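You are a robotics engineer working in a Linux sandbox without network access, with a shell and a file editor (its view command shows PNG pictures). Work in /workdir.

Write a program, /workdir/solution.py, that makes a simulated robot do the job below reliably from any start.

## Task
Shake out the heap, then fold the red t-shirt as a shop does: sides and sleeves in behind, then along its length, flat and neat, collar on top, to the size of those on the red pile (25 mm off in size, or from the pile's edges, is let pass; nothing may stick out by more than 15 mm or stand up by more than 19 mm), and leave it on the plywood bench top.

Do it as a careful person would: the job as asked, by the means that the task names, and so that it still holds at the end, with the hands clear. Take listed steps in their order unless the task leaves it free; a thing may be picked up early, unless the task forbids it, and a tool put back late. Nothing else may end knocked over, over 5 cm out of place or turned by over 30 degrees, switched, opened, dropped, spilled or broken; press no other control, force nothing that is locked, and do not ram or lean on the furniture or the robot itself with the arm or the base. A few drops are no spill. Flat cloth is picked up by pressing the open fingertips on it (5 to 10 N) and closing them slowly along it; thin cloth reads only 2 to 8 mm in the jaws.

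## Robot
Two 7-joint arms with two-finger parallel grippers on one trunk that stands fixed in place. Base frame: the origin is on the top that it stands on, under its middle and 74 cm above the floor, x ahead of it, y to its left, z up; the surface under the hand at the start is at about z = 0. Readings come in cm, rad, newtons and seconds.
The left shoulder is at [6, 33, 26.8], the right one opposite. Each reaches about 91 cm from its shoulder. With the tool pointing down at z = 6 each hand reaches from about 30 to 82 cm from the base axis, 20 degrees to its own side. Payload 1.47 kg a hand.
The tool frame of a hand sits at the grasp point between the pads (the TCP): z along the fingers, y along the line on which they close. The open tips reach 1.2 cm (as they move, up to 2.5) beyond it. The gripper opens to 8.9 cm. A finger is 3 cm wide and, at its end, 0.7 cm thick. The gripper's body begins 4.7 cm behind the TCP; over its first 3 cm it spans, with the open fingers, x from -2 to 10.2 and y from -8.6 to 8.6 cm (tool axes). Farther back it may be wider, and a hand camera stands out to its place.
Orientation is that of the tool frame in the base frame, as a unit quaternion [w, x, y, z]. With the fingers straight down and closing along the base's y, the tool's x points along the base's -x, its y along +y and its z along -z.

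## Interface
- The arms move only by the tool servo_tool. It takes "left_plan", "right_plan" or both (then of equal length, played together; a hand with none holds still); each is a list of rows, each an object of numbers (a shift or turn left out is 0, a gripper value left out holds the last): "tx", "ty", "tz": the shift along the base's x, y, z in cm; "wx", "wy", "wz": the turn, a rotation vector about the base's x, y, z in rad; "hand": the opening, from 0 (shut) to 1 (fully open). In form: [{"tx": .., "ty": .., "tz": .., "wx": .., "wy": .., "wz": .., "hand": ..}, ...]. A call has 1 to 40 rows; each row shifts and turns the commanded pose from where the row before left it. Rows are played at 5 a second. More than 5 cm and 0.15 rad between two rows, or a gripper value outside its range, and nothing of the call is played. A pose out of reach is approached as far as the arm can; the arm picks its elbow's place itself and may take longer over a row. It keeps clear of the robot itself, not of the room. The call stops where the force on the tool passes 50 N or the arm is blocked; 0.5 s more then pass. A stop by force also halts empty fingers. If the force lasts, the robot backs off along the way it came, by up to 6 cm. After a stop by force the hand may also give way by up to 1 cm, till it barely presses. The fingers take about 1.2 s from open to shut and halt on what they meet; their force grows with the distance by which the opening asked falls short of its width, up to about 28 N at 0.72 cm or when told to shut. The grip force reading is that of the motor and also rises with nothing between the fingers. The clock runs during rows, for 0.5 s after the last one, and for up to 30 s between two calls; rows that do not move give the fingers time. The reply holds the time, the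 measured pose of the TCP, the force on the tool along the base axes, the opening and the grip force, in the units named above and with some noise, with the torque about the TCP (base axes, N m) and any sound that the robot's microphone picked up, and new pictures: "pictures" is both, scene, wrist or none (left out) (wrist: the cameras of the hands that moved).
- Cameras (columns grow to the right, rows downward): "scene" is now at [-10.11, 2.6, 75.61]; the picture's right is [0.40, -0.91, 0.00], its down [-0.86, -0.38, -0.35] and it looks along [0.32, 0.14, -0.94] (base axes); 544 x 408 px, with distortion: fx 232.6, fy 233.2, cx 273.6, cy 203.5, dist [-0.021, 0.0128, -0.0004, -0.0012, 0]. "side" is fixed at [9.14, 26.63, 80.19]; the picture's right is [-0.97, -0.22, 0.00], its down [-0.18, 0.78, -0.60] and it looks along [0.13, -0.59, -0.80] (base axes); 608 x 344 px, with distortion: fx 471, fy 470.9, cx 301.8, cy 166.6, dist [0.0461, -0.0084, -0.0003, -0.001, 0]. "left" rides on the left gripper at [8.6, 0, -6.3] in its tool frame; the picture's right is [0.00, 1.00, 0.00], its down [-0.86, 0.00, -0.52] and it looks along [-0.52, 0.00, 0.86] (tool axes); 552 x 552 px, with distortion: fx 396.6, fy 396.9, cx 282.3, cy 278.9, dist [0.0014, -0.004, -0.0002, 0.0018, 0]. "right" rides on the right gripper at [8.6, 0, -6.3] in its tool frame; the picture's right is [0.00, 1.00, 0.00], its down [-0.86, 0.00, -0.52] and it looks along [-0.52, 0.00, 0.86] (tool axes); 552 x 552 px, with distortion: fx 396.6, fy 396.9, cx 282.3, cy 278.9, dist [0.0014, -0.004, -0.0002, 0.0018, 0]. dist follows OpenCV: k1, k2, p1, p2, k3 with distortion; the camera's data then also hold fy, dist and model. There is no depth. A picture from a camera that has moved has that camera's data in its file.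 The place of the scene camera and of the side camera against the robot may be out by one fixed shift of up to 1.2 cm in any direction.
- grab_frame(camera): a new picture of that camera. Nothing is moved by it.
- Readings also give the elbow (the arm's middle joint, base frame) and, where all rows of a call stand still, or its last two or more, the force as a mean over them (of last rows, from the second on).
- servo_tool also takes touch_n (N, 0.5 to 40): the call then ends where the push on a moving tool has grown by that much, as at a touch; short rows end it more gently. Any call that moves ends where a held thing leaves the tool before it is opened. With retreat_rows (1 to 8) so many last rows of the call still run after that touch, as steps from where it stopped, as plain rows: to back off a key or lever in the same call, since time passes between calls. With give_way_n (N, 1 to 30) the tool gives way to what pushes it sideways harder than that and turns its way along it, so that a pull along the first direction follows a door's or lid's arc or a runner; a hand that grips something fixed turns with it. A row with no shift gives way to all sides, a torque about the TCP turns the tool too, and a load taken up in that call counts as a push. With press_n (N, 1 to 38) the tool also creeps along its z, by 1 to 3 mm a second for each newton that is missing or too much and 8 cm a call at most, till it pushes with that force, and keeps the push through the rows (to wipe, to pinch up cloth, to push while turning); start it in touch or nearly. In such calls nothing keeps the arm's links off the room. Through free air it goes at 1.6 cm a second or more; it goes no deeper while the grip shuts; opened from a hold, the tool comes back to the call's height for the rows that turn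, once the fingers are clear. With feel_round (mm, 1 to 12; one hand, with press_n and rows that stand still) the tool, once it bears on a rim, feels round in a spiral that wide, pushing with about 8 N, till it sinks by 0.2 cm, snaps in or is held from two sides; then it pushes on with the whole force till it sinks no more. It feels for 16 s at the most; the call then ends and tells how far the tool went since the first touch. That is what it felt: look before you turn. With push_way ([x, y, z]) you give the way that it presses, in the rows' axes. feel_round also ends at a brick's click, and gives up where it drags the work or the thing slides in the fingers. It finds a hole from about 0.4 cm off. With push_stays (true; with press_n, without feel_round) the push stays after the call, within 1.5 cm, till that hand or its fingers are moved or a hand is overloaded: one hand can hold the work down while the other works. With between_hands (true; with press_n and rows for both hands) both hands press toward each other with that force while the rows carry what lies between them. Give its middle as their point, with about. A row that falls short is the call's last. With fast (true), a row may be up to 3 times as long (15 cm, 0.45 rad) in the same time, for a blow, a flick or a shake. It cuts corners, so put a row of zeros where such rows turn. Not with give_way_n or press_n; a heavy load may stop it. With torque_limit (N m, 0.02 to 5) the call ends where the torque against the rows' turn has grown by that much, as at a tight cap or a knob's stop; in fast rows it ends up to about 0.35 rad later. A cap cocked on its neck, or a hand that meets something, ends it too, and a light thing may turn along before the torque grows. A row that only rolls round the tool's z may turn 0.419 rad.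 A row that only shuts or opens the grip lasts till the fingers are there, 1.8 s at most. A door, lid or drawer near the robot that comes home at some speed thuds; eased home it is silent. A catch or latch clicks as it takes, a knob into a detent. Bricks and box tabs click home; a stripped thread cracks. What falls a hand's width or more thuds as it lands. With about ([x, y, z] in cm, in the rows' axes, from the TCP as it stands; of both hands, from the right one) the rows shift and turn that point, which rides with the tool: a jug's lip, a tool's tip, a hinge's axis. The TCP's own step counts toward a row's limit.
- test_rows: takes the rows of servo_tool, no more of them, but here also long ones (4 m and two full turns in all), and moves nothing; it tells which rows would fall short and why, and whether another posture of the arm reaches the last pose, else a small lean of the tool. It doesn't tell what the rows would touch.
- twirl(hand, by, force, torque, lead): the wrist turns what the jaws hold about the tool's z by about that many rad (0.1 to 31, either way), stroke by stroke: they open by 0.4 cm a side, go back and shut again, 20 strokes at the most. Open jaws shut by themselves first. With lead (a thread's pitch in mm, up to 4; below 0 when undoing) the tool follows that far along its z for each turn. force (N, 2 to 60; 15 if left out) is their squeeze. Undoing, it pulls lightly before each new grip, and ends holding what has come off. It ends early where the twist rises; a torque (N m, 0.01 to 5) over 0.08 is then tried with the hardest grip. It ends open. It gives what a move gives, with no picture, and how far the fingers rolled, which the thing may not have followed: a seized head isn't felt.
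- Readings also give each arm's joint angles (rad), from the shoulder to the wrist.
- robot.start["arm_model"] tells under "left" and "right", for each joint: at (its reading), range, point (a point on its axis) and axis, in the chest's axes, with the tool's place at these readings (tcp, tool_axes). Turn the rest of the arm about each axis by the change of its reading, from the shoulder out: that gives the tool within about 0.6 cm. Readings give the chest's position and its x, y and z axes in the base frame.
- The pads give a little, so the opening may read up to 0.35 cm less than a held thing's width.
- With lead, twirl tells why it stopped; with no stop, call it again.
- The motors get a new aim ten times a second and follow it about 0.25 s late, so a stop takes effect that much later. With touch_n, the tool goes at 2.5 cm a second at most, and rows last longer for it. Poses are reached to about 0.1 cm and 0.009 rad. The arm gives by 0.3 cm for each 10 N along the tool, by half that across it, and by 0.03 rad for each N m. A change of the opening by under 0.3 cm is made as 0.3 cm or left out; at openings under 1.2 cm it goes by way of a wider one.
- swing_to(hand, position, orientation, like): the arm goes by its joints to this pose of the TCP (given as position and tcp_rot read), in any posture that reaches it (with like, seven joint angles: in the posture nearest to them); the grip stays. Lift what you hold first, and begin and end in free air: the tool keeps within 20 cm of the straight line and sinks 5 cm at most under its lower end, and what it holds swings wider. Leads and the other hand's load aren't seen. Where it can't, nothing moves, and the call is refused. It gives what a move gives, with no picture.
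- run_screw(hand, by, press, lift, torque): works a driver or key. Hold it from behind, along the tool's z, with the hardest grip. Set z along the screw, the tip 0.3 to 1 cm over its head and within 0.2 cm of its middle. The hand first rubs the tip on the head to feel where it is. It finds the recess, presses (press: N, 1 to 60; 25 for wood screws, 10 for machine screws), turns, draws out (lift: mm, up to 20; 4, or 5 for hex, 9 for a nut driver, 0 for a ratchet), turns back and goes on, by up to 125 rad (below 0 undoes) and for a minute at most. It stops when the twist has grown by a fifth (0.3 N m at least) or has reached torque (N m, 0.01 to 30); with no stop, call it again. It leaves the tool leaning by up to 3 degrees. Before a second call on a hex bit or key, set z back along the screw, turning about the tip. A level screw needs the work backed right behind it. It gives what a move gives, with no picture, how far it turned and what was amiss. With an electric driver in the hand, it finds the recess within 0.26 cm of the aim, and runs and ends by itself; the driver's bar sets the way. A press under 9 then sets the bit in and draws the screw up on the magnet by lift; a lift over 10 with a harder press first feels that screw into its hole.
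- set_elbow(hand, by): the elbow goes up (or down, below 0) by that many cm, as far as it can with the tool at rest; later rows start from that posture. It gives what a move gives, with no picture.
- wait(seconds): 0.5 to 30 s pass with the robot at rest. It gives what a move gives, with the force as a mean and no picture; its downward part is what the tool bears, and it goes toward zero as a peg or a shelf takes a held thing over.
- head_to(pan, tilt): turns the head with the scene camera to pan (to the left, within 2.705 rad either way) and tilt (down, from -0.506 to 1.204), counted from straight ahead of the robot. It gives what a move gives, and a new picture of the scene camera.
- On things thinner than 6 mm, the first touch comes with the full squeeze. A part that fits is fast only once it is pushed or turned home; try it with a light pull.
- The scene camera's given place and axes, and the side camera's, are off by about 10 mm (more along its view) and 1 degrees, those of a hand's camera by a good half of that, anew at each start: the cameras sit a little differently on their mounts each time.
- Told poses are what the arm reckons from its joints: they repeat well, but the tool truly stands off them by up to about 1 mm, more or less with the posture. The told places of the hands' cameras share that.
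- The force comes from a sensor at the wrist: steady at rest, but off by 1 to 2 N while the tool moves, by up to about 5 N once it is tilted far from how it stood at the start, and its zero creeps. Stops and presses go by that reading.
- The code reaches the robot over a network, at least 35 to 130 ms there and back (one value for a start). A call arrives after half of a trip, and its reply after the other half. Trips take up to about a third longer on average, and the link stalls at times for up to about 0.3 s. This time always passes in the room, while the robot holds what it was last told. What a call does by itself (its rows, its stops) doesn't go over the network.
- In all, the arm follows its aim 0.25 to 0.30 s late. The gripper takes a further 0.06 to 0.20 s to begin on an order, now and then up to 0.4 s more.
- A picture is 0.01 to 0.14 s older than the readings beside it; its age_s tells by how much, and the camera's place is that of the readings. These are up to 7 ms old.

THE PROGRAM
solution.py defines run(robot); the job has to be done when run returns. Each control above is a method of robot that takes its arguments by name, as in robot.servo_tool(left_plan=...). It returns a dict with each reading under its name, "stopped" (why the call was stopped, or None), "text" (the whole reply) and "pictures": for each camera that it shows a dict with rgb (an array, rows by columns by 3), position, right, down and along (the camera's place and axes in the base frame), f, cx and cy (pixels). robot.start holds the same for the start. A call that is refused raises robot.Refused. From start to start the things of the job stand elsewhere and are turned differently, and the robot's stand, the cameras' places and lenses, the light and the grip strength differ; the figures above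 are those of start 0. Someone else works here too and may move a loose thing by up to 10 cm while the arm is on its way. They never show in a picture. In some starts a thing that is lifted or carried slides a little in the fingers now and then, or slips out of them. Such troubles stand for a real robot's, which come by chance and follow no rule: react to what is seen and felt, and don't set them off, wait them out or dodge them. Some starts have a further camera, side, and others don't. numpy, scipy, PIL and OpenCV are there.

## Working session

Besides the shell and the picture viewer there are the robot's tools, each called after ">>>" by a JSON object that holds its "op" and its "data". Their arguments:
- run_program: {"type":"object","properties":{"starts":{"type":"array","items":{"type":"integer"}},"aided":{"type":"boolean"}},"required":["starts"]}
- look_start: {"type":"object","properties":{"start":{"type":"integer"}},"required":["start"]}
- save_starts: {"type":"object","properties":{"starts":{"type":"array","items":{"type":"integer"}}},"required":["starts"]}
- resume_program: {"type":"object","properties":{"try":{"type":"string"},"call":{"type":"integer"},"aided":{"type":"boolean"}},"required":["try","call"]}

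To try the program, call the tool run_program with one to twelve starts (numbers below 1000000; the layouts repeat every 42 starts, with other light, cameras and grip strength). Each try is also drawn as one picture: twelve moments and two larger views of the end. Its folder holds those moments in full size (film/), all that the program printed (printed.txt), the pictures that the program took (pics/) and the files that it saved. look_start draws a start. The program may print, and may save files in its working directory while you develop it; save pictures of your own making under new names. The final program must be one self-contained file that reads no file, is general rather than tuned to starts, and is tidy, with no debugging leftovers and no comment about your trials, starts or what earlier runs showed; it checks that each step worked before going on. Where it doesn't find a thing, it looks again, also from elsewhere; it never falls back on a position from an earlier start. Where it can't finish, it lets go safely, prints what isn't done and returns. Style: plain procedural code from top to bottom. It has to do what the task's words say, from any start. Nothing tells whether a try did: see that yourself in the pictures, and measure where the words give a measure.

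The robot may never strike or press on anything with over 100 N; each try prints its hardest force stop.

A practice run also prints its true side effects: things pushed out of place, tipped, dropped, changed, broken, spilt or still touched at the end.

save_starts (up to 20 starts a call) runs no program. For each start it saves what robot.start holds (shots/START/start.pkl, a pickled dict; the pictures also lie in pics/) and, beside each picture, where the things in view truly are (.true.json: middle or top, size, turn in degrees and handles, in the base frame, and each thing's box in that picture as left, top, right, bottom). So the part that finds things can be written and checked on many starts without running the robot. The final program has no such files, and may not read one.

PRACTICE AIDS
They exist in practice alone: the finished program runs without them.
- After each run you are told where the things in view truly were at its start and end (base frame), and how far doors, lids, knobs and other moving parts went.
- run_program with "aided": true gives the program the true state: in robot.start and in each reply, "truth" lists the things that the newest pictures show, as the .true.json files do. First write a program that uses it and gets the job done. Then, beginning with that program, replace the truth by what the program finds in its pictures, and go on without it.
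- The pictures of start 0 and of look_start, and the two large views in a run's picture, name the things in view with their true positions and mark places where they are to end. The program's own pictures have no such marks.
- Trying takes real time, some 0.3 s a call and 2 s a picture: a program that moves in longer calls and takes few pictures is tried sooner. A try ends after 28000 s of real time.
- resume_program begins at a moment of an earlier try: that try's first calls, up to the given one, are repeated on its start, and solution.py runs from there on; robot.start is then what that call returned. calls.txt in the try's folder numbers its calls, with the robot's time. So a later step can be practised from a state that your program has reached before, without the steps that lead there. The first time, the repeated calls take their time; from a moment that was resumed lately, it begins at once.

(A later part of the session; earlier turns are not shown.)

```bash
cd /workdir; cat dev/p/2_eyes.py dev/p/3_survey.py
```

```text
# ---------------------------------------------------------------- seeing

LENS = np.array([8.6, 0.0, -6.3])             # a hand camera's place in its tool frame
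GAZE = AXES @ np.array([-0.33, 0.0, 0.94])    # the middle of what it sees ahead of the fingers


def view_pose(hand, eye, target):
    return choose_pose(hand, eye, 2 * angle(GAZE, np.subtract(target, eye)), LENS)


def camera_axes(picture):
    return np.array([picture["right"], picture["down"], picture["along"]], float)


def camera_matrix(picture):
    return np.array([[picture["f"], 0, picture["cx"]], [0, picture.get("fy", picture["f"]), picture["cy"]], [0, 0, 1.0]])


def project(picture, points):
    seen = (np.asarray(points, float) - picture["position"]) @ camera_axes(picture).T
    x, y = (np.clip(seen[..., k] / np.maximum(seen[..., 2], 1e-3), -2, 2) for k in (0, 1))
    k1, k2, p1, p2, k3 = picture.get("dist", np.zeros(5))
    r2 = x * x + y * y
    gain = 1 + r2 * (k1 + r2 * (k2 + r2 * k3))
    bent = np.stack([x * gain + 2 * p1 * x * y + p2 * (r2 + 2 * x * x), y * gain + p1 * (r2 + 2 * y * y) + 2 * p2 * x * y], -1)
    K = camera_matrix(picture)
    return bent * [K[0, 0], K[1, 1]] + K[:2, 2]


def rays(picture, pixels):
    flat = cv2.undistortPoints(np.asarray(pixels, float).reshape(-1, 1, 2), camera_matrix(picture),
                               np.asarray(picture.get("dist", np.zeros(5)), float)).reshape(-1, 2)
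    return unit(np.c_[flat, np.ones(len(flat))] @ camera_axes(picture))


def behind_robot(picture):
    """The pixels of a picture that the robot covers."""
    if "covered" in picture:
        return picture["covered"]
    covered = np.zeros(picture["rgb"].shape[:2], np.uint8)
    readings = picture["readings"]
    balls = [((4.0 - 0.15 * z, 0.0, z), 4.5) for z in range(0, 60, 4)]
    for hand in HANDS:
        p, R, points, _ = chain(hand, np.array([readings[hand + "_joint angles"]]))
        arm = list(zip(arm_balls(hand, points[:, 3], points[:, 5], p, R)[0], np.minimum(BALL_RADII, 7.0) + 0.5))
        balls += [(at_height(shoulder_of(hand), z), 7.0) for z in range(2, 28, 5)] + (arm[:5] if hand == picture["name"] else arm)
    for middle, radius in balls:
        seen = camera_axes(picture) @ (np.asarray(middle) - picture["position"])
        if seen[2] > max(radius, 0.55 * np.linalg.norm(seen)):
            size = picture["f"] * radius / seen[2] * np.sqrt(np.linalg.norm(seen) / seen[2])
            cv2.circle(covered, project(picture, middle).astype(int).tolist(), int(size), 1, -1)
    if picture["name"] in HANDS:
        half = readings[picture["name"] + "_grip_width"] / 22
        side = np.array([[half + 0.10, 0.10], [half + 0.20, 0.45], [half + 0.38, 0.75]])
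        outline = np.r_[side, side[::-1] * [-1, 1]] * picture["f"] + [picture["cx"], picture["cy"]]
        cv2.fillPoly(covered, [outline.astype(np.int32)], 1)
    picture["covered"] = covered > 0
    return picture["covered"]


def log_colours(picture):
    if "colours" not in picture:
        picture["colours"] = np.log(cv2.GaussianBlur(picture["rgb"].astype(np.float32), (0, 0), 0.8) + 4)
    return picture["colours"]


def cleaned(mask, size=3):
    return cv2.morphologyEx(mask.astype(np.uint8), cv2.MORPH_OPEN, cv2.getStructuringElement(cv2.MORPH_ELLIPSE, (size, size)))


def red(picture):
    return cv2.morphologyEx(cleaned(log_colours(picture) @ [1, -1.55, 0.55] > 0.4), cv2.MORPH_CLOSE, np.ones((3, 3), np.uint8))


def warmth(picture):
    return cv2.blur(log_colours(picture) @ [1, -1.25, 0.25], (3, 3))


def grey(picture):
    return cleaned(warmth(picture) < ROOM["wood"][picture["name"]] - 0.075, 5)


def brightness(picture):
    return log_colours(picture) @ [0.6, 0.3, 0.1]


def grid(xs, ys, z):
    return np.stack(np.broadcast_arrays(np.asarray(xs, float)[:, None], np.asarray(ys, float), z), -1)


def sample(picture, values, points):
    """A picture's values at a grid of points in the room; NaN where a point is not in view."""
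    uv = project(picture, points).astype(np.float32)
    values = np.where(behind_robot(picture), np.nan, values).astype(np.float32)
    return cv2.remap(values, uv[..., 0], uv[..., 1], cv2.INTER_LINEAR, borderValue=np.nan)


def merged(pictures, quality, points):
    """The mean of a quality, such as red, over the pictures that show each point."""
    layers = np.array([sample(picture, quality(picture), points) for picture in pictures])
    count = np.isfinite(layers).sum(0)
    return np.where(count > 0, np.nansum(layers, 0) / np.maximum(count, 1), np.nan)


def blobs(mask, least):
    """The connected parts of a mask that have at least so many cells, the largest first."""
    count, labels, stats, _ = cv2.connectedComponentsWithStats(mask.astype(np.uint8), connectivity=4)
    return [labels == k for k in 1 + np.argsort(-stats[1:, 4]) if stats[k, 4] >= least]


def rectangle(points):
    """The smallest rectangle round level points: its middle, long axis, length, width and corners."""
    box = cv2.boxPoints(cv2.minAreaRect(np.asarray(points)[:, :2].astype(np.float32))).astype(float)
    long, short = sorted((box[1] - box[0], box[2] - box[1]), key=np.linalg.norm, reverse=True)
    return {"middle": at_height(box.mean(0), 0), "axis": at_height(unit(long), 0), "length": np.linalg.norm(long),
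            "width": np.linalg.norm(short), "corners": box}


def set_box(name, points, top, margin=0.0):
    """Note something that the arms have to keep clear of."""
    ROOM["boxes"][name] = at_height(points.min(0) - margin, -10.0), at_height(points.max(0) + margin, top)


# ---------------------------------------------------------------- the bench and the things on it

def look_round(robot, height):
    """Pictures of the whole bench from the hands' cameras."""
    pictures = []
    for eye, target in (((50, 24), (34, 8)), ((48, 32), (24, 55)), ((50, 33), (52, 72)), ((52, 26), (68, 16))):
        leg = {hand: view_pose(hand, (eye[0], eye[1] * SIDE[hand], height), (target[0], target[1] * SIDE[hand], 0)) for hand in HANDS}
        pictures += move(robot, dict(leg, open=dict.fromkeys(HANDS, 0.0), rows=6), pictures="wrist").values()
    return pictures


def open_ahead(pictures, far):
    """Whether two pictures agree on a floor beyond the bench's far edge; if not, a wall is taken to stand there."""
    floor = grid(np.arange(far + 25, far + 90), np.arange(-40, 40), -74.0)
    layers = [sample(picture, brightness(picture), floor) for picture in pictures]
    layers = [cv2.GaussianBlur(layer, (7, 7), 1.5) for layer in layers]
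    layers = [layer - cv2.blur(layer, (11, 1)) for layer in layers]
    both = np.isfinite(layers[0] + layers[1])
    log('  floor', both.sum(), np.corrcoef(layers[0][both], layers[1][both])[0, 1].round(2), layers[0][both].std().round(4))  # DEV
    return both.sum() > 500 and np.corrcoef(layers[0][both], layers[1][both])[0, 1] > 0.5


def find_things(pictures):
    """Note the bench's edges, and return roughly where the heap, the pile and the basket (or None) are."""
    ROOM["wood"] = {picture["name"]: np.percentile(warmth(picture)[:320][red(picture)[:320] == 0], 65) for picture in pictures[:2]}
    points = grid(np.arange(-10, 90, 0.5), np.arange(-110, 110, 0.5), 0.0)
    x, y = points[..., 0], points[..., 1]
    greys, reds = merged(pictures, grey, points), merged(pictures, red, points)
    top = blobs(cleaned((greys < 0.3) | (np.isnan(greys) & (x < 25) & (abs(y) < 48)), 7), 4000)
    if not top:
        raise Mishap("the bench was not seen")
    far = np.percentile(np.where(top[0], x, 0).max(0)[abs(y[0]) < 40], 60)
    spans = [np.percentile(y[top[0] & (abs(x - strip) < 4)], [0.5, 99.5]) for strip in (4.0, far - 6)]
    ends = np.array([max(spans[0][0], spans[1][0]), min(spans[0][1], spans[1][1])])
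    ROOM.update(far=far, ends=ends, open_ahead=open_ahead(pictures[-2:], far))
    ROOM["low"][1], ROOM["high"][1] = ends
    ROOM["low"][0], ROOM["high"][0] = (-19.0, far + 40) if ROOM["open_ahead"] else (-32.0, far - 0.5)
    on_bench = (x < far - 1.5) & (y > ends[0] + 1) & (y < ends[1] - 1)
    cloths = [points[blob] for blob in blobs(cleaned((reds > 0.5) & on_bench, 7), 800)[:2]]
    if len(cloths) < 2:
        raise Mishap("the heap and the pile were not both seen")
    heap, pile = sorted(cloths, key=len)
    baskets = blobs(cleaned((greys > 0.6) & on_bench & (x > 10), 21), 800)
    DEV['maps'] = greys, reds  # DEV
    return heap, pile, points[baskets[0]] if baskets else None


def top_of(pictures, quality, near, heights):
    """The rectangle of a thing's top, at the one of the heights where the pictures agree best on its outline."""
    xs, ys = near[0] + np.arange(-30, 30, 0.3), near[1] + np.arange(-26, 26, 0.3)
    masks = []
    for picture in pictures:
        rows, columns = np.indices(picture["rgb"].shape[:2])[:, ::4, ::4]
        ray = rays(picture, np.stack([columns, rows], -1))
        foot = picture["position"] - ray * picture["position"][2] / np.minimum(ray[:, 2:], -0.01)
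        inside = (foot[:, 0] < ROOM["far"] - 1) & (abs(foot[:, 1] - ROOM["ends"].mean()) < np.ptp(ROOM["ends"]) / 2 - 1)
        inside = cv2.resize(inside.reshape(rows.shape).astype(np.uint8), picture["rgb"].shape[1::-1], interpolation=cv2.INTER_NEAREST)
        masks.append(np.where(inside | (quality is red), quality(picture), np.nan))
    layers = [np.array([sample(picture, mask, grid(xs, ys, z)) for picture, mask in zip(pictures, masks)]) for z in heights]
    best = int(np.argmin([np.nanmean(abs(layer[0] - layer[-1])) for layer in layers]))
    parts = blobs(cleaned((layers[best] > 0.5).any(0) & ~(layers[best] < 0.5).any(0), 11), 3000)
    if not parts:
        raise Mishap("a thing on the bench was not seen from close by")
    points = grid(xs, ys, heights[best])
    part = min(parts, key=lambda part: np.linalg.norm(points[part].mean(0)[:2] - near[:2]))
    return dict(rectangle(points[part]), top=heights[best])


def look_closely(robot, near, level=0.0, height=55.0):
    """Two pictures of a place on the bench from above."""
    hand = "left" if near[1] > 0 else "right"
    outward = unit((near - shoulder_of(hand)) * [1, 1, 0])
    eye = at_height(near + outward * max(6.0, 44.0 - np.linalg.norm((near - shoulder_of(hand))[:2])), height)
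    p, R = view_pose(hand, eye, at_height(near, level + 5.0))
    aside = 6.0 * np.cross(UP, outward)
    first = move(robot, {hand: (p + aside, R), OTHER[hand]: rest_pose(OTHER[hand]), "open": {hand: 0.0}}, pictures="wrist")
    return [first[hand], move(robot, {hand: (p - aside, R), "rows": 4}, pictures="wrist")[hand]]


def survey(robot, height):
    """Find the bench, the heap, the pile and the basket, and measure the last two."""
    heap, pile, basket = find_things(look_round(robot, height))
    log('  bench', ROOM['far'], ROOM['ends'], ROOM['open_ahead'], 'heap', heap.mean(0), len(heap), 'pile', pile.mean(0), len(pile), 'basket', None if basket is None else basket.mean(0))  # DEV
    pile_side = int(pile[:, 1].mean() > heap[:, 1].mean())
    beyond = ROOM["ends"][1 - pile_side] + np.array([4.0, 60.0]) * (1 - 2 * pile_side)
    set_box("beyond", np.c_[[-20.0, 90.0], beyond], 6.0)
    set_box("beside", np.c_[[20.0, 90.0], beyond + 2 * (1 - 2 * pile_side)], 36.0)
    set_box("further", np.c_[[-20.0, 90.0], beyond + 10 * (1 - 2 * pile_side)], 45.0)
    ROOM["high" if pile_side == 0 else "low"][1] = beyond[1]
    set_box("shirt", heap, 15.0, 1.0)
    ROOM["shirt"] = flat(heap)
    ROOM["pile"] = top_of(look_closely(robot, pile.mean(0)), red, pile.mean(0), np.arange(1.0, 10.0, 0.4))
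    set_box("pile", ROOM["pile"]["corners"], ROOM["pile"]["top"] + 3.0, 1.0)
    ROOM["basket"] = None if basket is None else top_of(look_closely(robot, basket.mean(0)), grey, basket.mean(0), np.arange(4.0, 14.0, 0.4))
    log('  pile', {k: np.round(v, 1).tolist() for k, v in ROOM['pile'].items() if k != 'corners'}, '\n  basket', {k: np.round(v, 2).tolist() for k, v in (ROOM['basket'] or {}).items() if k != 'corners'}, '\n ', [(t['centre'], t['yaw']) for t in (truth('folded'), truth('washing')) if t])  # DEV


def plan_work():
    """Choose where the shirt is spread, the hand on the collar's side, and between which limits the last fold is to end.

    The folded shirt ends where its hem lay, next to the pile and clear of the basket's place.
    """
    basket, taken = ROOM["basket"], np.r_[ROOM["boxes"]["pile"], ROOM["boxes"].get("basket", ROOM["boxes"]["pile"])]
    low, high = taken.min(0), taken.max(0)
    side = np.sign(ROOM["ends"].sum() - low[1] - high[1])
    first, last = (high[1] + 3, ROOM["ends"][1] - 2) if side > 0 else (low[1] - 3, ROOM["ends"][0] + 2)
    size = ROOM["pile"]["length"] + 1.7, ROOM["pile"]["width"] + 0.4
    clear = side * (side * basket["corners"][:, 1]).min() if basket else last
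    ROOM.update(free=sorted([first, last]), size=size, collar=HANDS[int(side < 0)],
                middle=between(0.0, sorted([first + 3 * side, last]), LENGTH / 2 + 1) - 1.5 * side,
                last=np.array([first + side, clear - side * (size[0] + 2.5)])[::int(side)],
                lay_end=ROOM["far"] - 3.5 if ROOM["open_ahead"] else min(ROOM["far"] - 9.0, 63.0))
    log('  work', {k: np.round(ROOM[k], 1).tolist() for k in ('free', 'size', 'middle', 'lay_end', 'last')})  # DEV


# ---------------------------------------------------------------- making room

def find_basket(robot, near):
    """The middle of the basket's foot, on the bench or on the pile, and its long axis. The search begins at near."""
    basket = ROOM["basket"]
    size = np.round(np.array([basket["width"], basket["length"]]) / 0.3).astype(int)
    for height in (55.0, 60.0, 51.0):
        pictures, finds = look_closely(robot, near, near[2], height), []
        for level, turn in product(np.r_[0.0, 3.0:ROOM["pile"]["top"] + 3.0:1.2], np.radians(np.arange(-30, 31, 3))):
            R = turn_about(UP, turn) @ np.array([basket["axis"], np.cross(UP, basket["axis"]), UP]).T
            points = at_height(near, level) + grid(np.arange(-30, 30, 0.3), np.arange(-27, 27, 0.3), basket["top"]) @ R.T
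            layer = np.nan_to_num(merged(pictures, grey, points) - 0.6)
            sums = [cv2.boxFilter(layer, -1, (size + more).tolist(), normalize=False, borderType=cv2.BORDER_CONSTANT) for more in (-10, 0, 10)]
            score = (2 * sums[1] - sums[0] - sums[2]) / (10 * size.sum())
            finds.append((score.max(), points.reshape(-1, 3)[score.argmax()] - basket["top"] * UP, R[:, 0]))
        score, foot, axis = max(finds, key=lambda find: find[0])
        log('  basket at', round(score, 2), foot, np.degrees(np.arctan2(axis[1], axis[0])).round(), (truth('washing') or {}).get('centre'))  # DEV
        if score > 0.42 and abs(flat(foot - near)) < 8.0:
            return foot, axis
        near = foot
    raise Mishap("the basket was not seen")


def basket_way(pivot, foot, goal):
    """Where the basket's foot goes on an arc round pivot, as near to goal as the arm reaches, a little above what lies beneath."""
    half = np.ptp(ROOM["basket"]["corners"], axis=0) / 2
    ends = flat([foot, goal]) - pivot
    count = int(abs(ends[1] - ends[0]) / 5.0) + 2
    arc = pivot + np.minimum(np.linspace(*abs(ends), count), 69.5) * np.exp(1j * np.linspace(*np.angle(ends), count))
    way = solid(arc, 2.5)
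    way[1:-1, 0] = np.clip(way[1:-1, 0], min(foot[0], goal[0]), max(ROOM["far"] - half[0] - 4.0, foot[0], goal[0]))
    steps = np.r_[0, np.cumsum(abs(np.diff(flat(way))))]
    for name in ("pile", "shirt"):
        low, high = ROOM["boxes"][name]
        above = ((way[:, :2] + half > low[:2]) & (way[:, :2] - half < high[:2])).all(1)
        for step in steps[above]:
            way[:, 2] = np.maximum(way[:, 2], high[2] + 2.0 - 0.7 * over(abs(steps - step) - 7.0))
    return np.r_[[foot], way, [at_height(way[-1], goal[2] + 2.5)]]


def carry_basket(robot, axis, goal):
    """Take the basket by its rim, set the middle of its foot on goal, and note how far it got."""
    basket, foot = ROOM["basket"], ROOM["basket"]["foot"]
    choices = []
    for hand, side, turn in np.ndindex(2, 2, 2):
        hand, rim, jaws = HANDS[hand], (1 - 2 * side) * np.cross(UP, axis), (1 - 2 * turn) * np.cross(UP, axis)
        R = np.array([np.cross(UP, jaws), jaws, -UP]).T
        grip = rim * (basket["width"] / 2 - 0.6) + (basket["top"] - 1.8) * UP
        way = basket_way(flat(shoulder_of(hand) - grip), foot, goal)
        cost, _, joints = strain(hand, way + grip, np.broadcast_to(R, (len(way), 3, 3)))
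        choices.append((cost.max() + 0.2 * abs(joints[:, 6]).max() + 2 * abs(flat(way[-1] - goal)), hand, way + grip, R))
    cost, hand, places, R = min(choices, key=lambda choice: choice[0])
    log('  basket choices', [round(float(c[0]), 1) for c in choices], hand, 'way', np.round(places[::2]).tolist(), 'short', abs(flat(places[-1] - places[0] + foot - goal)).round(1))  # DEV
    aside = easy_pose(OTHER[hand], (40.0, -34.0 * SIDE[hand], 62.0))
    move(robot, {hand: (places[0] + 18 * UP, R), OTHER[hand]: aside, "open": {hand: 5.0}})
    move(robot, {hand: (places[0] + 6 * UP, R), "step": 4.0})
    move(robot, {hand: (places[0], R), "step": 0.5}, touch_n=8.0)
    if NOW["stopped"] or not (move(robot, {"open": {hand: 0.0}}) or holds(hand)):
        raise Mishap("the basket's rim was missed")
    basket["lifted"] = True
    try:
        move(robot, *[{hand: (p, R), "step": step} for p, step in zip(places[1:], [4.0] + [8.0] * (len(places) - 3) + [3.0])])
        move(robot, {hand: shifted(hand, -5.0 * UP), "step": 0.5}, touch_n=7.0)
    finally:
        basket["foot"] = foot + pose(hand)[0] - places[0]
    log('  set down at', basket['foot'])  # DEV
    move(robot, {"open": {hand: 5.0}, "rows": 3}, {hand: shifted(hand, 16 * UP), "step": 6.0})


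def move_basket(robot, goal, near_enough):
    """Bring the basket to goal. Its home is where it was last found standing before it was first lifted."""
    basket = ROOM["basket"]
    for _ in range(5):
        try:
            basket["foot"], axis = find_basket(robot, basket["foot"])
            if np.linalg.norm((basket["foot"] - goal)[:2]) < near_enough:
                return
            if "lifted" not in basket:
                basket["home"] = basket["foot"]
            carry_basket(robot, axis, goal)
        except Mishap as mishap:
            print("Trying again:", mishap)
            log('MISHAP', mishap)  # DEV
            hand = min(HANDS, key=lambda hand: tips(hand)[2])
            if holds(hand):
                move(robot, {hand: shifted(hand, -12.0 * UP), "step": 0.5}, touch_n=7.0)
            move(robot, *release())
    raise Mishap("the basket could not be moved")
```

```bash
cd /workdir; cat dev/p/4_shirt.py
```

```text
# ---------------------------------------------------------------- reading the lying shirt
# Places on the bench are complex numbers here, x + iy; so are places on the shirt: up from the hem + i * across.

CUT = np.array([0, 24.2j, 40 + 24.3j, 38.2 + 28.8j, 50 + 37j, 62 + 21.4j, 67.2 + 10j, 68.7 + 8.2j, 67.1 + 5.5j, 66.4])   # half the outline
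NECK_RIB = np.array([[65.6 + 9j, 63.6 + 8.1j, 61.7 + 6.5j, 60.2 + 4.5j], [65.6 + 6.6j, 64.2 + 5.9j, 62.9 + 4.7j, 62 + 3.2j]])   # on the front only
SLEEVE_SEAM = np.array([[60.5 + 21j, 56 + 20.5j, 50 + 20.8j, 44.5 + 22.3j]])


def flat(p):
    return np.asarray(p)[..., 0] + 1j * np.asarray(p)[..., 1]


def solid(z, height=0.0):
    return np.stack(np.broadcast_arrays(np.real(z), np.imag(z), height), -1).astype(float)


def traced(corners):
    """Points 1 cm apart round a clockwise outline, and the outward direction at each."""
    corners = np.r_[corners, corners[0]]
    along = np.r_[0, np.cumsum(abs(np.diff(corners)))]
    points = np.interp(np.arange(0.5, along[-1]), along, corners)
    ahead = np.roll(points, -1) - np.roll(points, 1)
    return points, 1j * ahead / (abs(ahead) + 1e-9)


OUTLINE, OUTWARD = traced(np.r_[CUT, CUT[-2:0:-1].conj()])
TELLING = np.where(OUTLINE.real > 60, 1.0, np.where(abs(OUTLINE.imag) > 24.2, 0.7, 0.4))   # how much a part tells of the shirt's place


def shirt_in(pictures):
    """The places on the bench that the shirt covers, and its rim as far as that is in view; None if it is not seen."""
    points = grid(np.arange(5.0, ROOM["far"] + 8, 0.25), np.arange(*ROOM["ends"], 0.25), 0.4)
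    low, high = ROOM["boxes"]["pile"]
    reds = np.where(((points > low - 1.0) & (points < high + 1.0)).all(-1), np.nan, merged(pictures, red, points))
    parts = blobs(cleaned(reds > 0.45, 3), 1000)
    if not parts:
        return None
    mask, places = parts[0].astype(np.uint8), flat(points)
    columns, rows = max(cv2.findContours(mask, cv2.RETR_EXTERNAL, cv2.CHAIN_APPROX_NONE)[0], key=len)[::-1, 0].T
    rim, outward = traced(cv2.blur(np.c_[places[rows, columns].real, places[rows, columns].imag], (1, 3)) @ [1, 1j])
    cells = (rim - places[0, 0]) / 0.25
    cells = np.round(cells.real).astype(int), np.round(cells.imag).astype(int)
    seen = cv2.dilate(np.isnan(reds).astype(np.uint8), np.ones((7, 7), np.uint8))[cells] == 0
    disc = cv2.getStructuringElement(cv2.MORPH_ELLIPSE, (41, 41)).astype(np.float32)
    fill = cv2.filter2D(mask.astype(np.float32), -1, disc / disc.sum(), borderType=cv2.BORDER_CONSTANT)[cells]
    if seen.sum() < 20:
        return None
    return {"places": places[parts[0]], "area": mask.sum() / 16, "rim": rim[seen], "outward": outward[seen], "fill": fill[seen],
            "seen": seen.mean(), "pictures": pictures}


def settle(shirt, weights, origin, turn):
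    """Shift and turn the weighted parts of the outline onto the rim. Gives the new origin and turn, and how well each point fits."""
    points, outward = OUTLINE[weights > 0], OUTWARD[weights > 0]
    fits = np.zeros(len(OUTLINE))
    for reach in (3.0, 3.0, 2.0, 2.0, 1.5, 1.5):
        placed = origin + turn * points
        gaps = abs(placed[:, None] - shirt["rim"]) + 6 * over(abs(turn * outward[:, None] - shirt["outward"]) - 0.45)
        nearest = gaps.argmin(1)
        fits[weights > 0] = 1 / (1 + (gaps.min(1) / reach) ** 4)
        normal, pivot, trust = shirt["outward"][nearest].conj(), placed.mean(), (weights * fits)[weights > 0]
        effects = np.c_[normal.real, -normal.imag, (0.05j * (placed - pivot) * normal).real]
        step = np.linalg.solve(effects.T * trust @ effects + 0.3 * np.eye(3), effects.T * trust @ ((shirt["rim"][nearest] - placed) * normal).real)
        origin, turn = pivot + step[0] + 1j * step[1] + (origin - pivot) * np.exp(0.05j * step[2]), turn * np.exp(0.05j * step[2])
    return origin, turn, fits


def placings(shirt):
    """The likeliest ways in which the whole outline may lie along parts of the rim, as origin and turn."""
    pivot = 50.0
    needed = shirt["outward"][:, None] / OUTWARD
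    rim, point = np.indices(needed.shape).reshape(2, -1)
    steps = np.round(np.degrees(np.angle(needed.ravel())) / 4).astype(int)
    corner, votes = shirt["rim"].mean() - 60 - 60j, np.zeros(90 * 120 * 120)
    for slant in range(-4, 5):
        step = (steps + slant) % 90
        place = shirt["rim"][rim] - np.exp(1j * np.radians(4 * np.arange(90)))[step] * (OUTLINE[point] - pivot) - corner
        cell = (step * 120 + np.clip(place.real, 0, 119).astype(int)) * 120 + np.clip(place.imag, 0, 119).astype(int)
        votes += np.bincount(cell, TELLING[point], len(votes))
    votes = np.array([cv2.GaussianBlur(layer, (0, 0), 1.0)[3:-3, 3:-3] for layer in votes.reshape(90, 120, 120).astype(np.float32)])
    found = []
    for _ in range(6):
        step, row, column = np.unravel_index(votes.argmax(), votes.shape)
        turn = np.exp(1j * np.radians(4 * step))
        found.append((corner + row + 3.5 + 1j * (column + 3.5) - pivot * turn, turn))
        votes[np.arange(step - 4, step + 5) % 90, max(row - 9, 0):row + 10, max(column - 9, 0):column + 10] = 0
    return found


def beside_seams(picture, origin, turn, seams, reach, step, gap):
    """How light the cloth is left of seams, on them and right of them, for each shift of the seams up to reach."""
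    lines = np.array([np.interp(np.linspace(0, 3, 24), range(4), seam) for seam in seams])
    aside = gap * 1j * np.exp(1j * np.angle(np.gradient(lines, axis=1))).ravel()
    shifts = flat(grid(*[np.arange(-reach, reach + 0.01, step)] * 2, 0)).reshape(-1, 1)
    return [100 * sample(picture, log_colours(picture)[..., 0], solid(origin + turn * (lines.ravel() + shifts + k * aside), 0.4)) for k in (-1, 0, 1)]


def seam_depth(pictures, origin, turn, side):
    """How much darker the cloth is along one sleeve's seam than close beside it, in percent."""
    depths = [0.0]
    for picture in pictures:
        left, on, right = beside_seams(picture, origin, turn, SLEEVE_SEAM.real + 1j * side * SLEEVE_SEAM.imag, 0.9, 0.15, 0.5)
        depths.append(np.median(np.nan_to_num(np.minimum(left, right) - on, nan=-1.0), axis=1).max())
    return max(depths)


def neck_rib(pictures, origin, turn, side):
    """How much darker the cloth is along both edges of the front's neck rib, on one side, than beside them, in percent."""
    seams, depths = NECK_RIB.real + 1j * side * NECK_RIB.imag, [0.0]
    for picture, twist in product(pictures, np.exp(1j * np.radians([-14, -7, 0, 7, 14]))):
        left, on, right = beside_seams(picture, origin, turn, seams.mean() + (seams - seams.mean()) * twist, 1.6, 0.13, 0.4)
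        dips = np.clip(np.nan_to_num((left + right) / 2 - on, nan=-1.0), -4.0, 4.0)
        depths.append(dips.reshape(len(dips), 2, -1).mean(-1).min(1).max())
    return max(depths)


def read_shoulders(shirt):
    """Grips on both shoulders and whether the front is up; None unless the shoulders and the collar lie open."""
    finds = []
    for start in placings(shirt):
        origin, turn, whole = settle(shirt, TELLING, *start)
        origin, turn, fits = settle(shirt, 1.0 * (OUTLINE.real > 55), origin, turn)
        worse = min(fits[(side * OUTLINE.imag > 0) & (OUTLINE.real > 61)].mean() for side in (1, -1))
        seam = max(seam_depth(shirt["pictures"], origin, turn, side) for side in (1, -1))
        finds.append(((whole @ TELLING + 3 * min(seam, 6.0) + 30 * worse) * (worse > 0.6), origin, turn))
        DEV.setdefault('finds', []).append((finds[-1][0], (origin, turn), worse, seam))  # DEV
    log('  cuts', [(round(f[0]), round(float(f[2]), 2), round(float(f[3]), 1)) for f in sorted(DEV['finds'][-6:], key=lambda f: -f[0])[:3]])  # DEV
    score, origin, turn = max(finds, key=lambda find: find[0])
    if score < 90:
        return None
    grips = {hand: across_edge(*edge_at(shirt, origin + turn * (62.3 - 20.5j * SIDE[hand]))) for hand in HANDS}
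    ribs = [neck_rib(shirt["pictures"], origin, turn, side) for side in (1, -1)]
    log('  ribs', np.round(ribs, 1), 'turn', np.degrees(np.angle(turn)).round(), 'truly', truth() and (np.diff(flat(truth()['own_corners'])[[3, 2]])[0] / turn).imag < 0)  # DEV
    return {"grips": grips, "cameras": -turn, "front": sum(ribs) > 3.2}


def read_spread(shirt, held):
    """Where the near side's fold begins and ends on the shirt that lies across the bench.

    held is how far to the left its far shoulder was let go.
    """
    side, line = SIDE[ROOM["collar"]], ROOM["size"][1] / 2 + 0.7
    top = (OUTLINE.real > 62.5) & (side * OUTLINE.imag > -9)
    weights = top + 0.15 * ((OUTLINE.real > 55) & (side * OUTLINE.imag > 19))
    highest = shirt["rim"][(side * shirt["rim"].imag).argmax()]
    starts = [(highest + shift - turn * 67.5, turn)
              for turn in 1j * side * np.exp(1j * np.radians([-20, -10, 0, 10, 20])) for shift in np.arange(-12.0, 13.0, 4.0)]
    origin, turn, fits = max((settle(shirt, weights, *start) for start in starts),
                             key=lambda find: find[2] @ weights - 0.8 * min(over(abs(side * ((find[0] + 62.0 * find[1]).imag - held) + 4.0) - 3.0), 8.0))
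    corner = corner_of(shirt, -0.8 - 1j * side)[0]
    ring = shirt["rim"][abs(abs(shirt["rim"] - corner) - (24.2 - line + TAPER / 2)) < 1.0]
    edge, inward = edge_at(shirt, max(ring, key=lambda place: place.real - side * place.imag, default=corner))
    shoulder, hem = origin + turn * (62.8 + 1j * side * line), edge + 2.0 * inward
    rib = neck_rib(shirt["pictures"], origin, turn, side)  # DEV
    log('  spread', np.round(origin, 1), np.degrees(np.angle(turn)).round(1), 'fits', fits[top].mean().round(2), 'off', round((origin + 62 * turn).imag - held, 1), 'area', round(shirt['area']), 'hem', np.round([corner, hem, (hem - origin) / turn], 1), 'length', round(abs(shoulder - hem), 1), 'rib', round(float(rib), 1), true_front_up())  # DEV
    if fits[top].mean() < 0.8 or shirt["area"] < 1900:
        raise Mishap("the shirt does not lie spread out")
    return {"shoulder": shoulder, "hem": hem}


def corner_of(shirt, way):
    """The corner of the lying shirt that is farthest along way, the sharper the better, and the direction from it inward."""
    tip = shirt["rim"][((shirt["rim"] / way).real * abs(way) - 14 * shirt["fill"]).argmax()]
    return edge_at(shirt, tip)


def edge_at(shirt, place):
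    """The point of the shirt's rim that is nearest to a place, and the direction from it inward."""
    tip = shirt["rim"][abs(shirt["rim"] - place).argmin()]
    inward = shirt["places"][abs(shirt["places"] - tip) < 6.0].mean() - tip
    return tip, inward / abs(inward)


def across_edge(tip, inward):
    """The grip that pinches up a ridge from a point of the rim inward: its place, and the direction in which the jaws close."""
    return tip + 2.6 * inward, 1j * inward


def creases(pictures, points):
    """How much the shading changes from place to place on a grid of points, in percent; the worst few are left out."""
    changes = []
    for picture in pictures:
        shade = 100 * sample(picture, log_colours(picture)[..., 0], points)
        seen = np.isfinite(shade)
        fine, broad = (cv2.GaussianBlur(np.nan_to_num(shade), (0, 0), blur) / (cv2.GaussianBlur(np.float32(seen), (0, 0), blur) + 1e-6) for blur in (1.5, 7))
        changes.append(seen * abs(fine - broad))
    return np.percentile(np.max(changes, axis=0), 98)


def measure(shirt):
    """The rectangle of the folded shirt: its middle, the direction of its collar and its size; and how neat it is."""
    along = 1j * SIDE[ROOM["collar"]]
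    for _ in range(2):
        rim, outward = shirt["rim"] / along, shirt["outward"] / along
        flanks = [rim[side * outward.imag > 0.9] for side in (1, -1)]
        if min(map(len, flanks)) < 15:
            raise Mishap("the shirt has no straight sides")
        slopes = np.array([np.polyfit(flank.real, flank.imag, 1)[0] for flank in flanks])
        along *= np.exp(1j * slopes.mean())
    rim, outward = shirt["rim"] / along, shirt["outward"] / along
    reaches = [(rim / way).real[(outward / way).real > 0.7] for way in (1, -1, 1j, -1j)]
    if min(map(len, reaches)) < 10:
        raise Mishap("the shirt has no square ends")
    edges = top, bottom, left, right = [np.percentile(reach, share) for reach, share in zip(reaches, (90, 50, 50, 50))]
    beyond = max((rim / way).real.max() - edge for way, edge in zip((1, -1, 1j, -1j), edges))
    middle, collar = along * (top - bottom + 1j * (left - right)) / 2, 1.0 * (OUTLINE.real > 65.5)
    origin, turn, fits = settle(shirt, collar, middle + along * ((top + bottom) / 2 - 68.2), along)
    face = along * flat(grid(np.arange(2.0 - bottom, top - 12.0, 0.25), np.arange(2.0 - right, left - 2.0, 0.25), 0))
    found = {"middle": middle, "along": along, "length": top + bottom, "width": left + right, "beyond": beyond,
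             "collar": fits @ collar / collar.sum(), "rib": min(neck_rib(shirt["pictures"], origin, turn, side) for side in (1, -1)),
             "creases": creases(shirt["pictures"], solid(face, 1.0))}
    log('  measured', {k: np.round(v, 2 if k in ('collar', 'along') else 1).item() for k, v in found.items()}, 'taper', round(float(np.diff(slopes)[0] * -68), 1), 'neck', np.round((origin + turn * 66.4 - middle) / along, 1), 'spreads', [np.round(np.percentile(r, [0, 10, 90, 100]) - np.median(r), 1).tolist() for r in reaches])  # DEV
    return found


def relief(pictures, folded):
    """Places on the folded shirt and its height there: that at which pictures taken a little apart agree on the knit."""
    half = folded["length"] / 2, folded["width"] / 2
    own = flat(grid(*[np.arange(-size - 7.0, size + 7.0, 0.1) for size in half], 0))
    places, heights, agreement = folded["middle"] + folded["along"] * own, np.arange(-1.0, 7.0, 0.15), []
    shades = [np.log(picture["rgb"].astype(np.float32) @ np.float32([0.7, 0.2, 0.1]) + 4) for picture in pictures]
    knits = [np.clip(cv2.GaussianBlur(shade, (0, 0), 0.7) - cv2.GaussianBlur(shade, (0, 0), 3.5), -0.03, 0.03) for shade in shades]
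    for height in heights:
        layers = np.nan_to_num([sample(picture, knit, solid(places, height)) for picture, knit in zip(pictures, knits)])
        shared, each = (cv2.GaussianBlur(power, (0, 0), 8.0)[::5, ::5] for power in (layers.sum(0) ** 2, (layers ** 2).sum(0)))
        agreement.append(shared / (each + 1e-9))
    found = cv2.medianBlur(heights[np.argmax(agreement, 0)].astype(np.float32), 5)
    outside = np.maximum(abs(own.real) - half[0], abs(own.imag) - half[1])[::5, ::5]
    DEV['relief'] = found - np.median(found[outside > 3.0]), outside, np.max(agreement, 0)  # DEV
    return places[::5, ::5][outside < -1.8], found[outside < -1.8] - np.median(found[outside > 3.0])


def faults(folded, length, width, loose):
    """What is amiss with the folded shirt. loose is how much may be off in size, stick out, and be creased."""
    checks = {"its length is off": abs(folded["length"] - length) > loose[0],
              "its width is off": abs(folded["width"] - width) > loose[0],
              "something sticks out": folded["beyond"] > loose[1],
              "its collar does not lie flat on top": folded["collar"] < 0.8 or folded["rib"] < 1.5,
              "it is creased": folded["creases"] > loose[2]}
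    return ", ".join(fault for fault, found in checks.items() if found)
```

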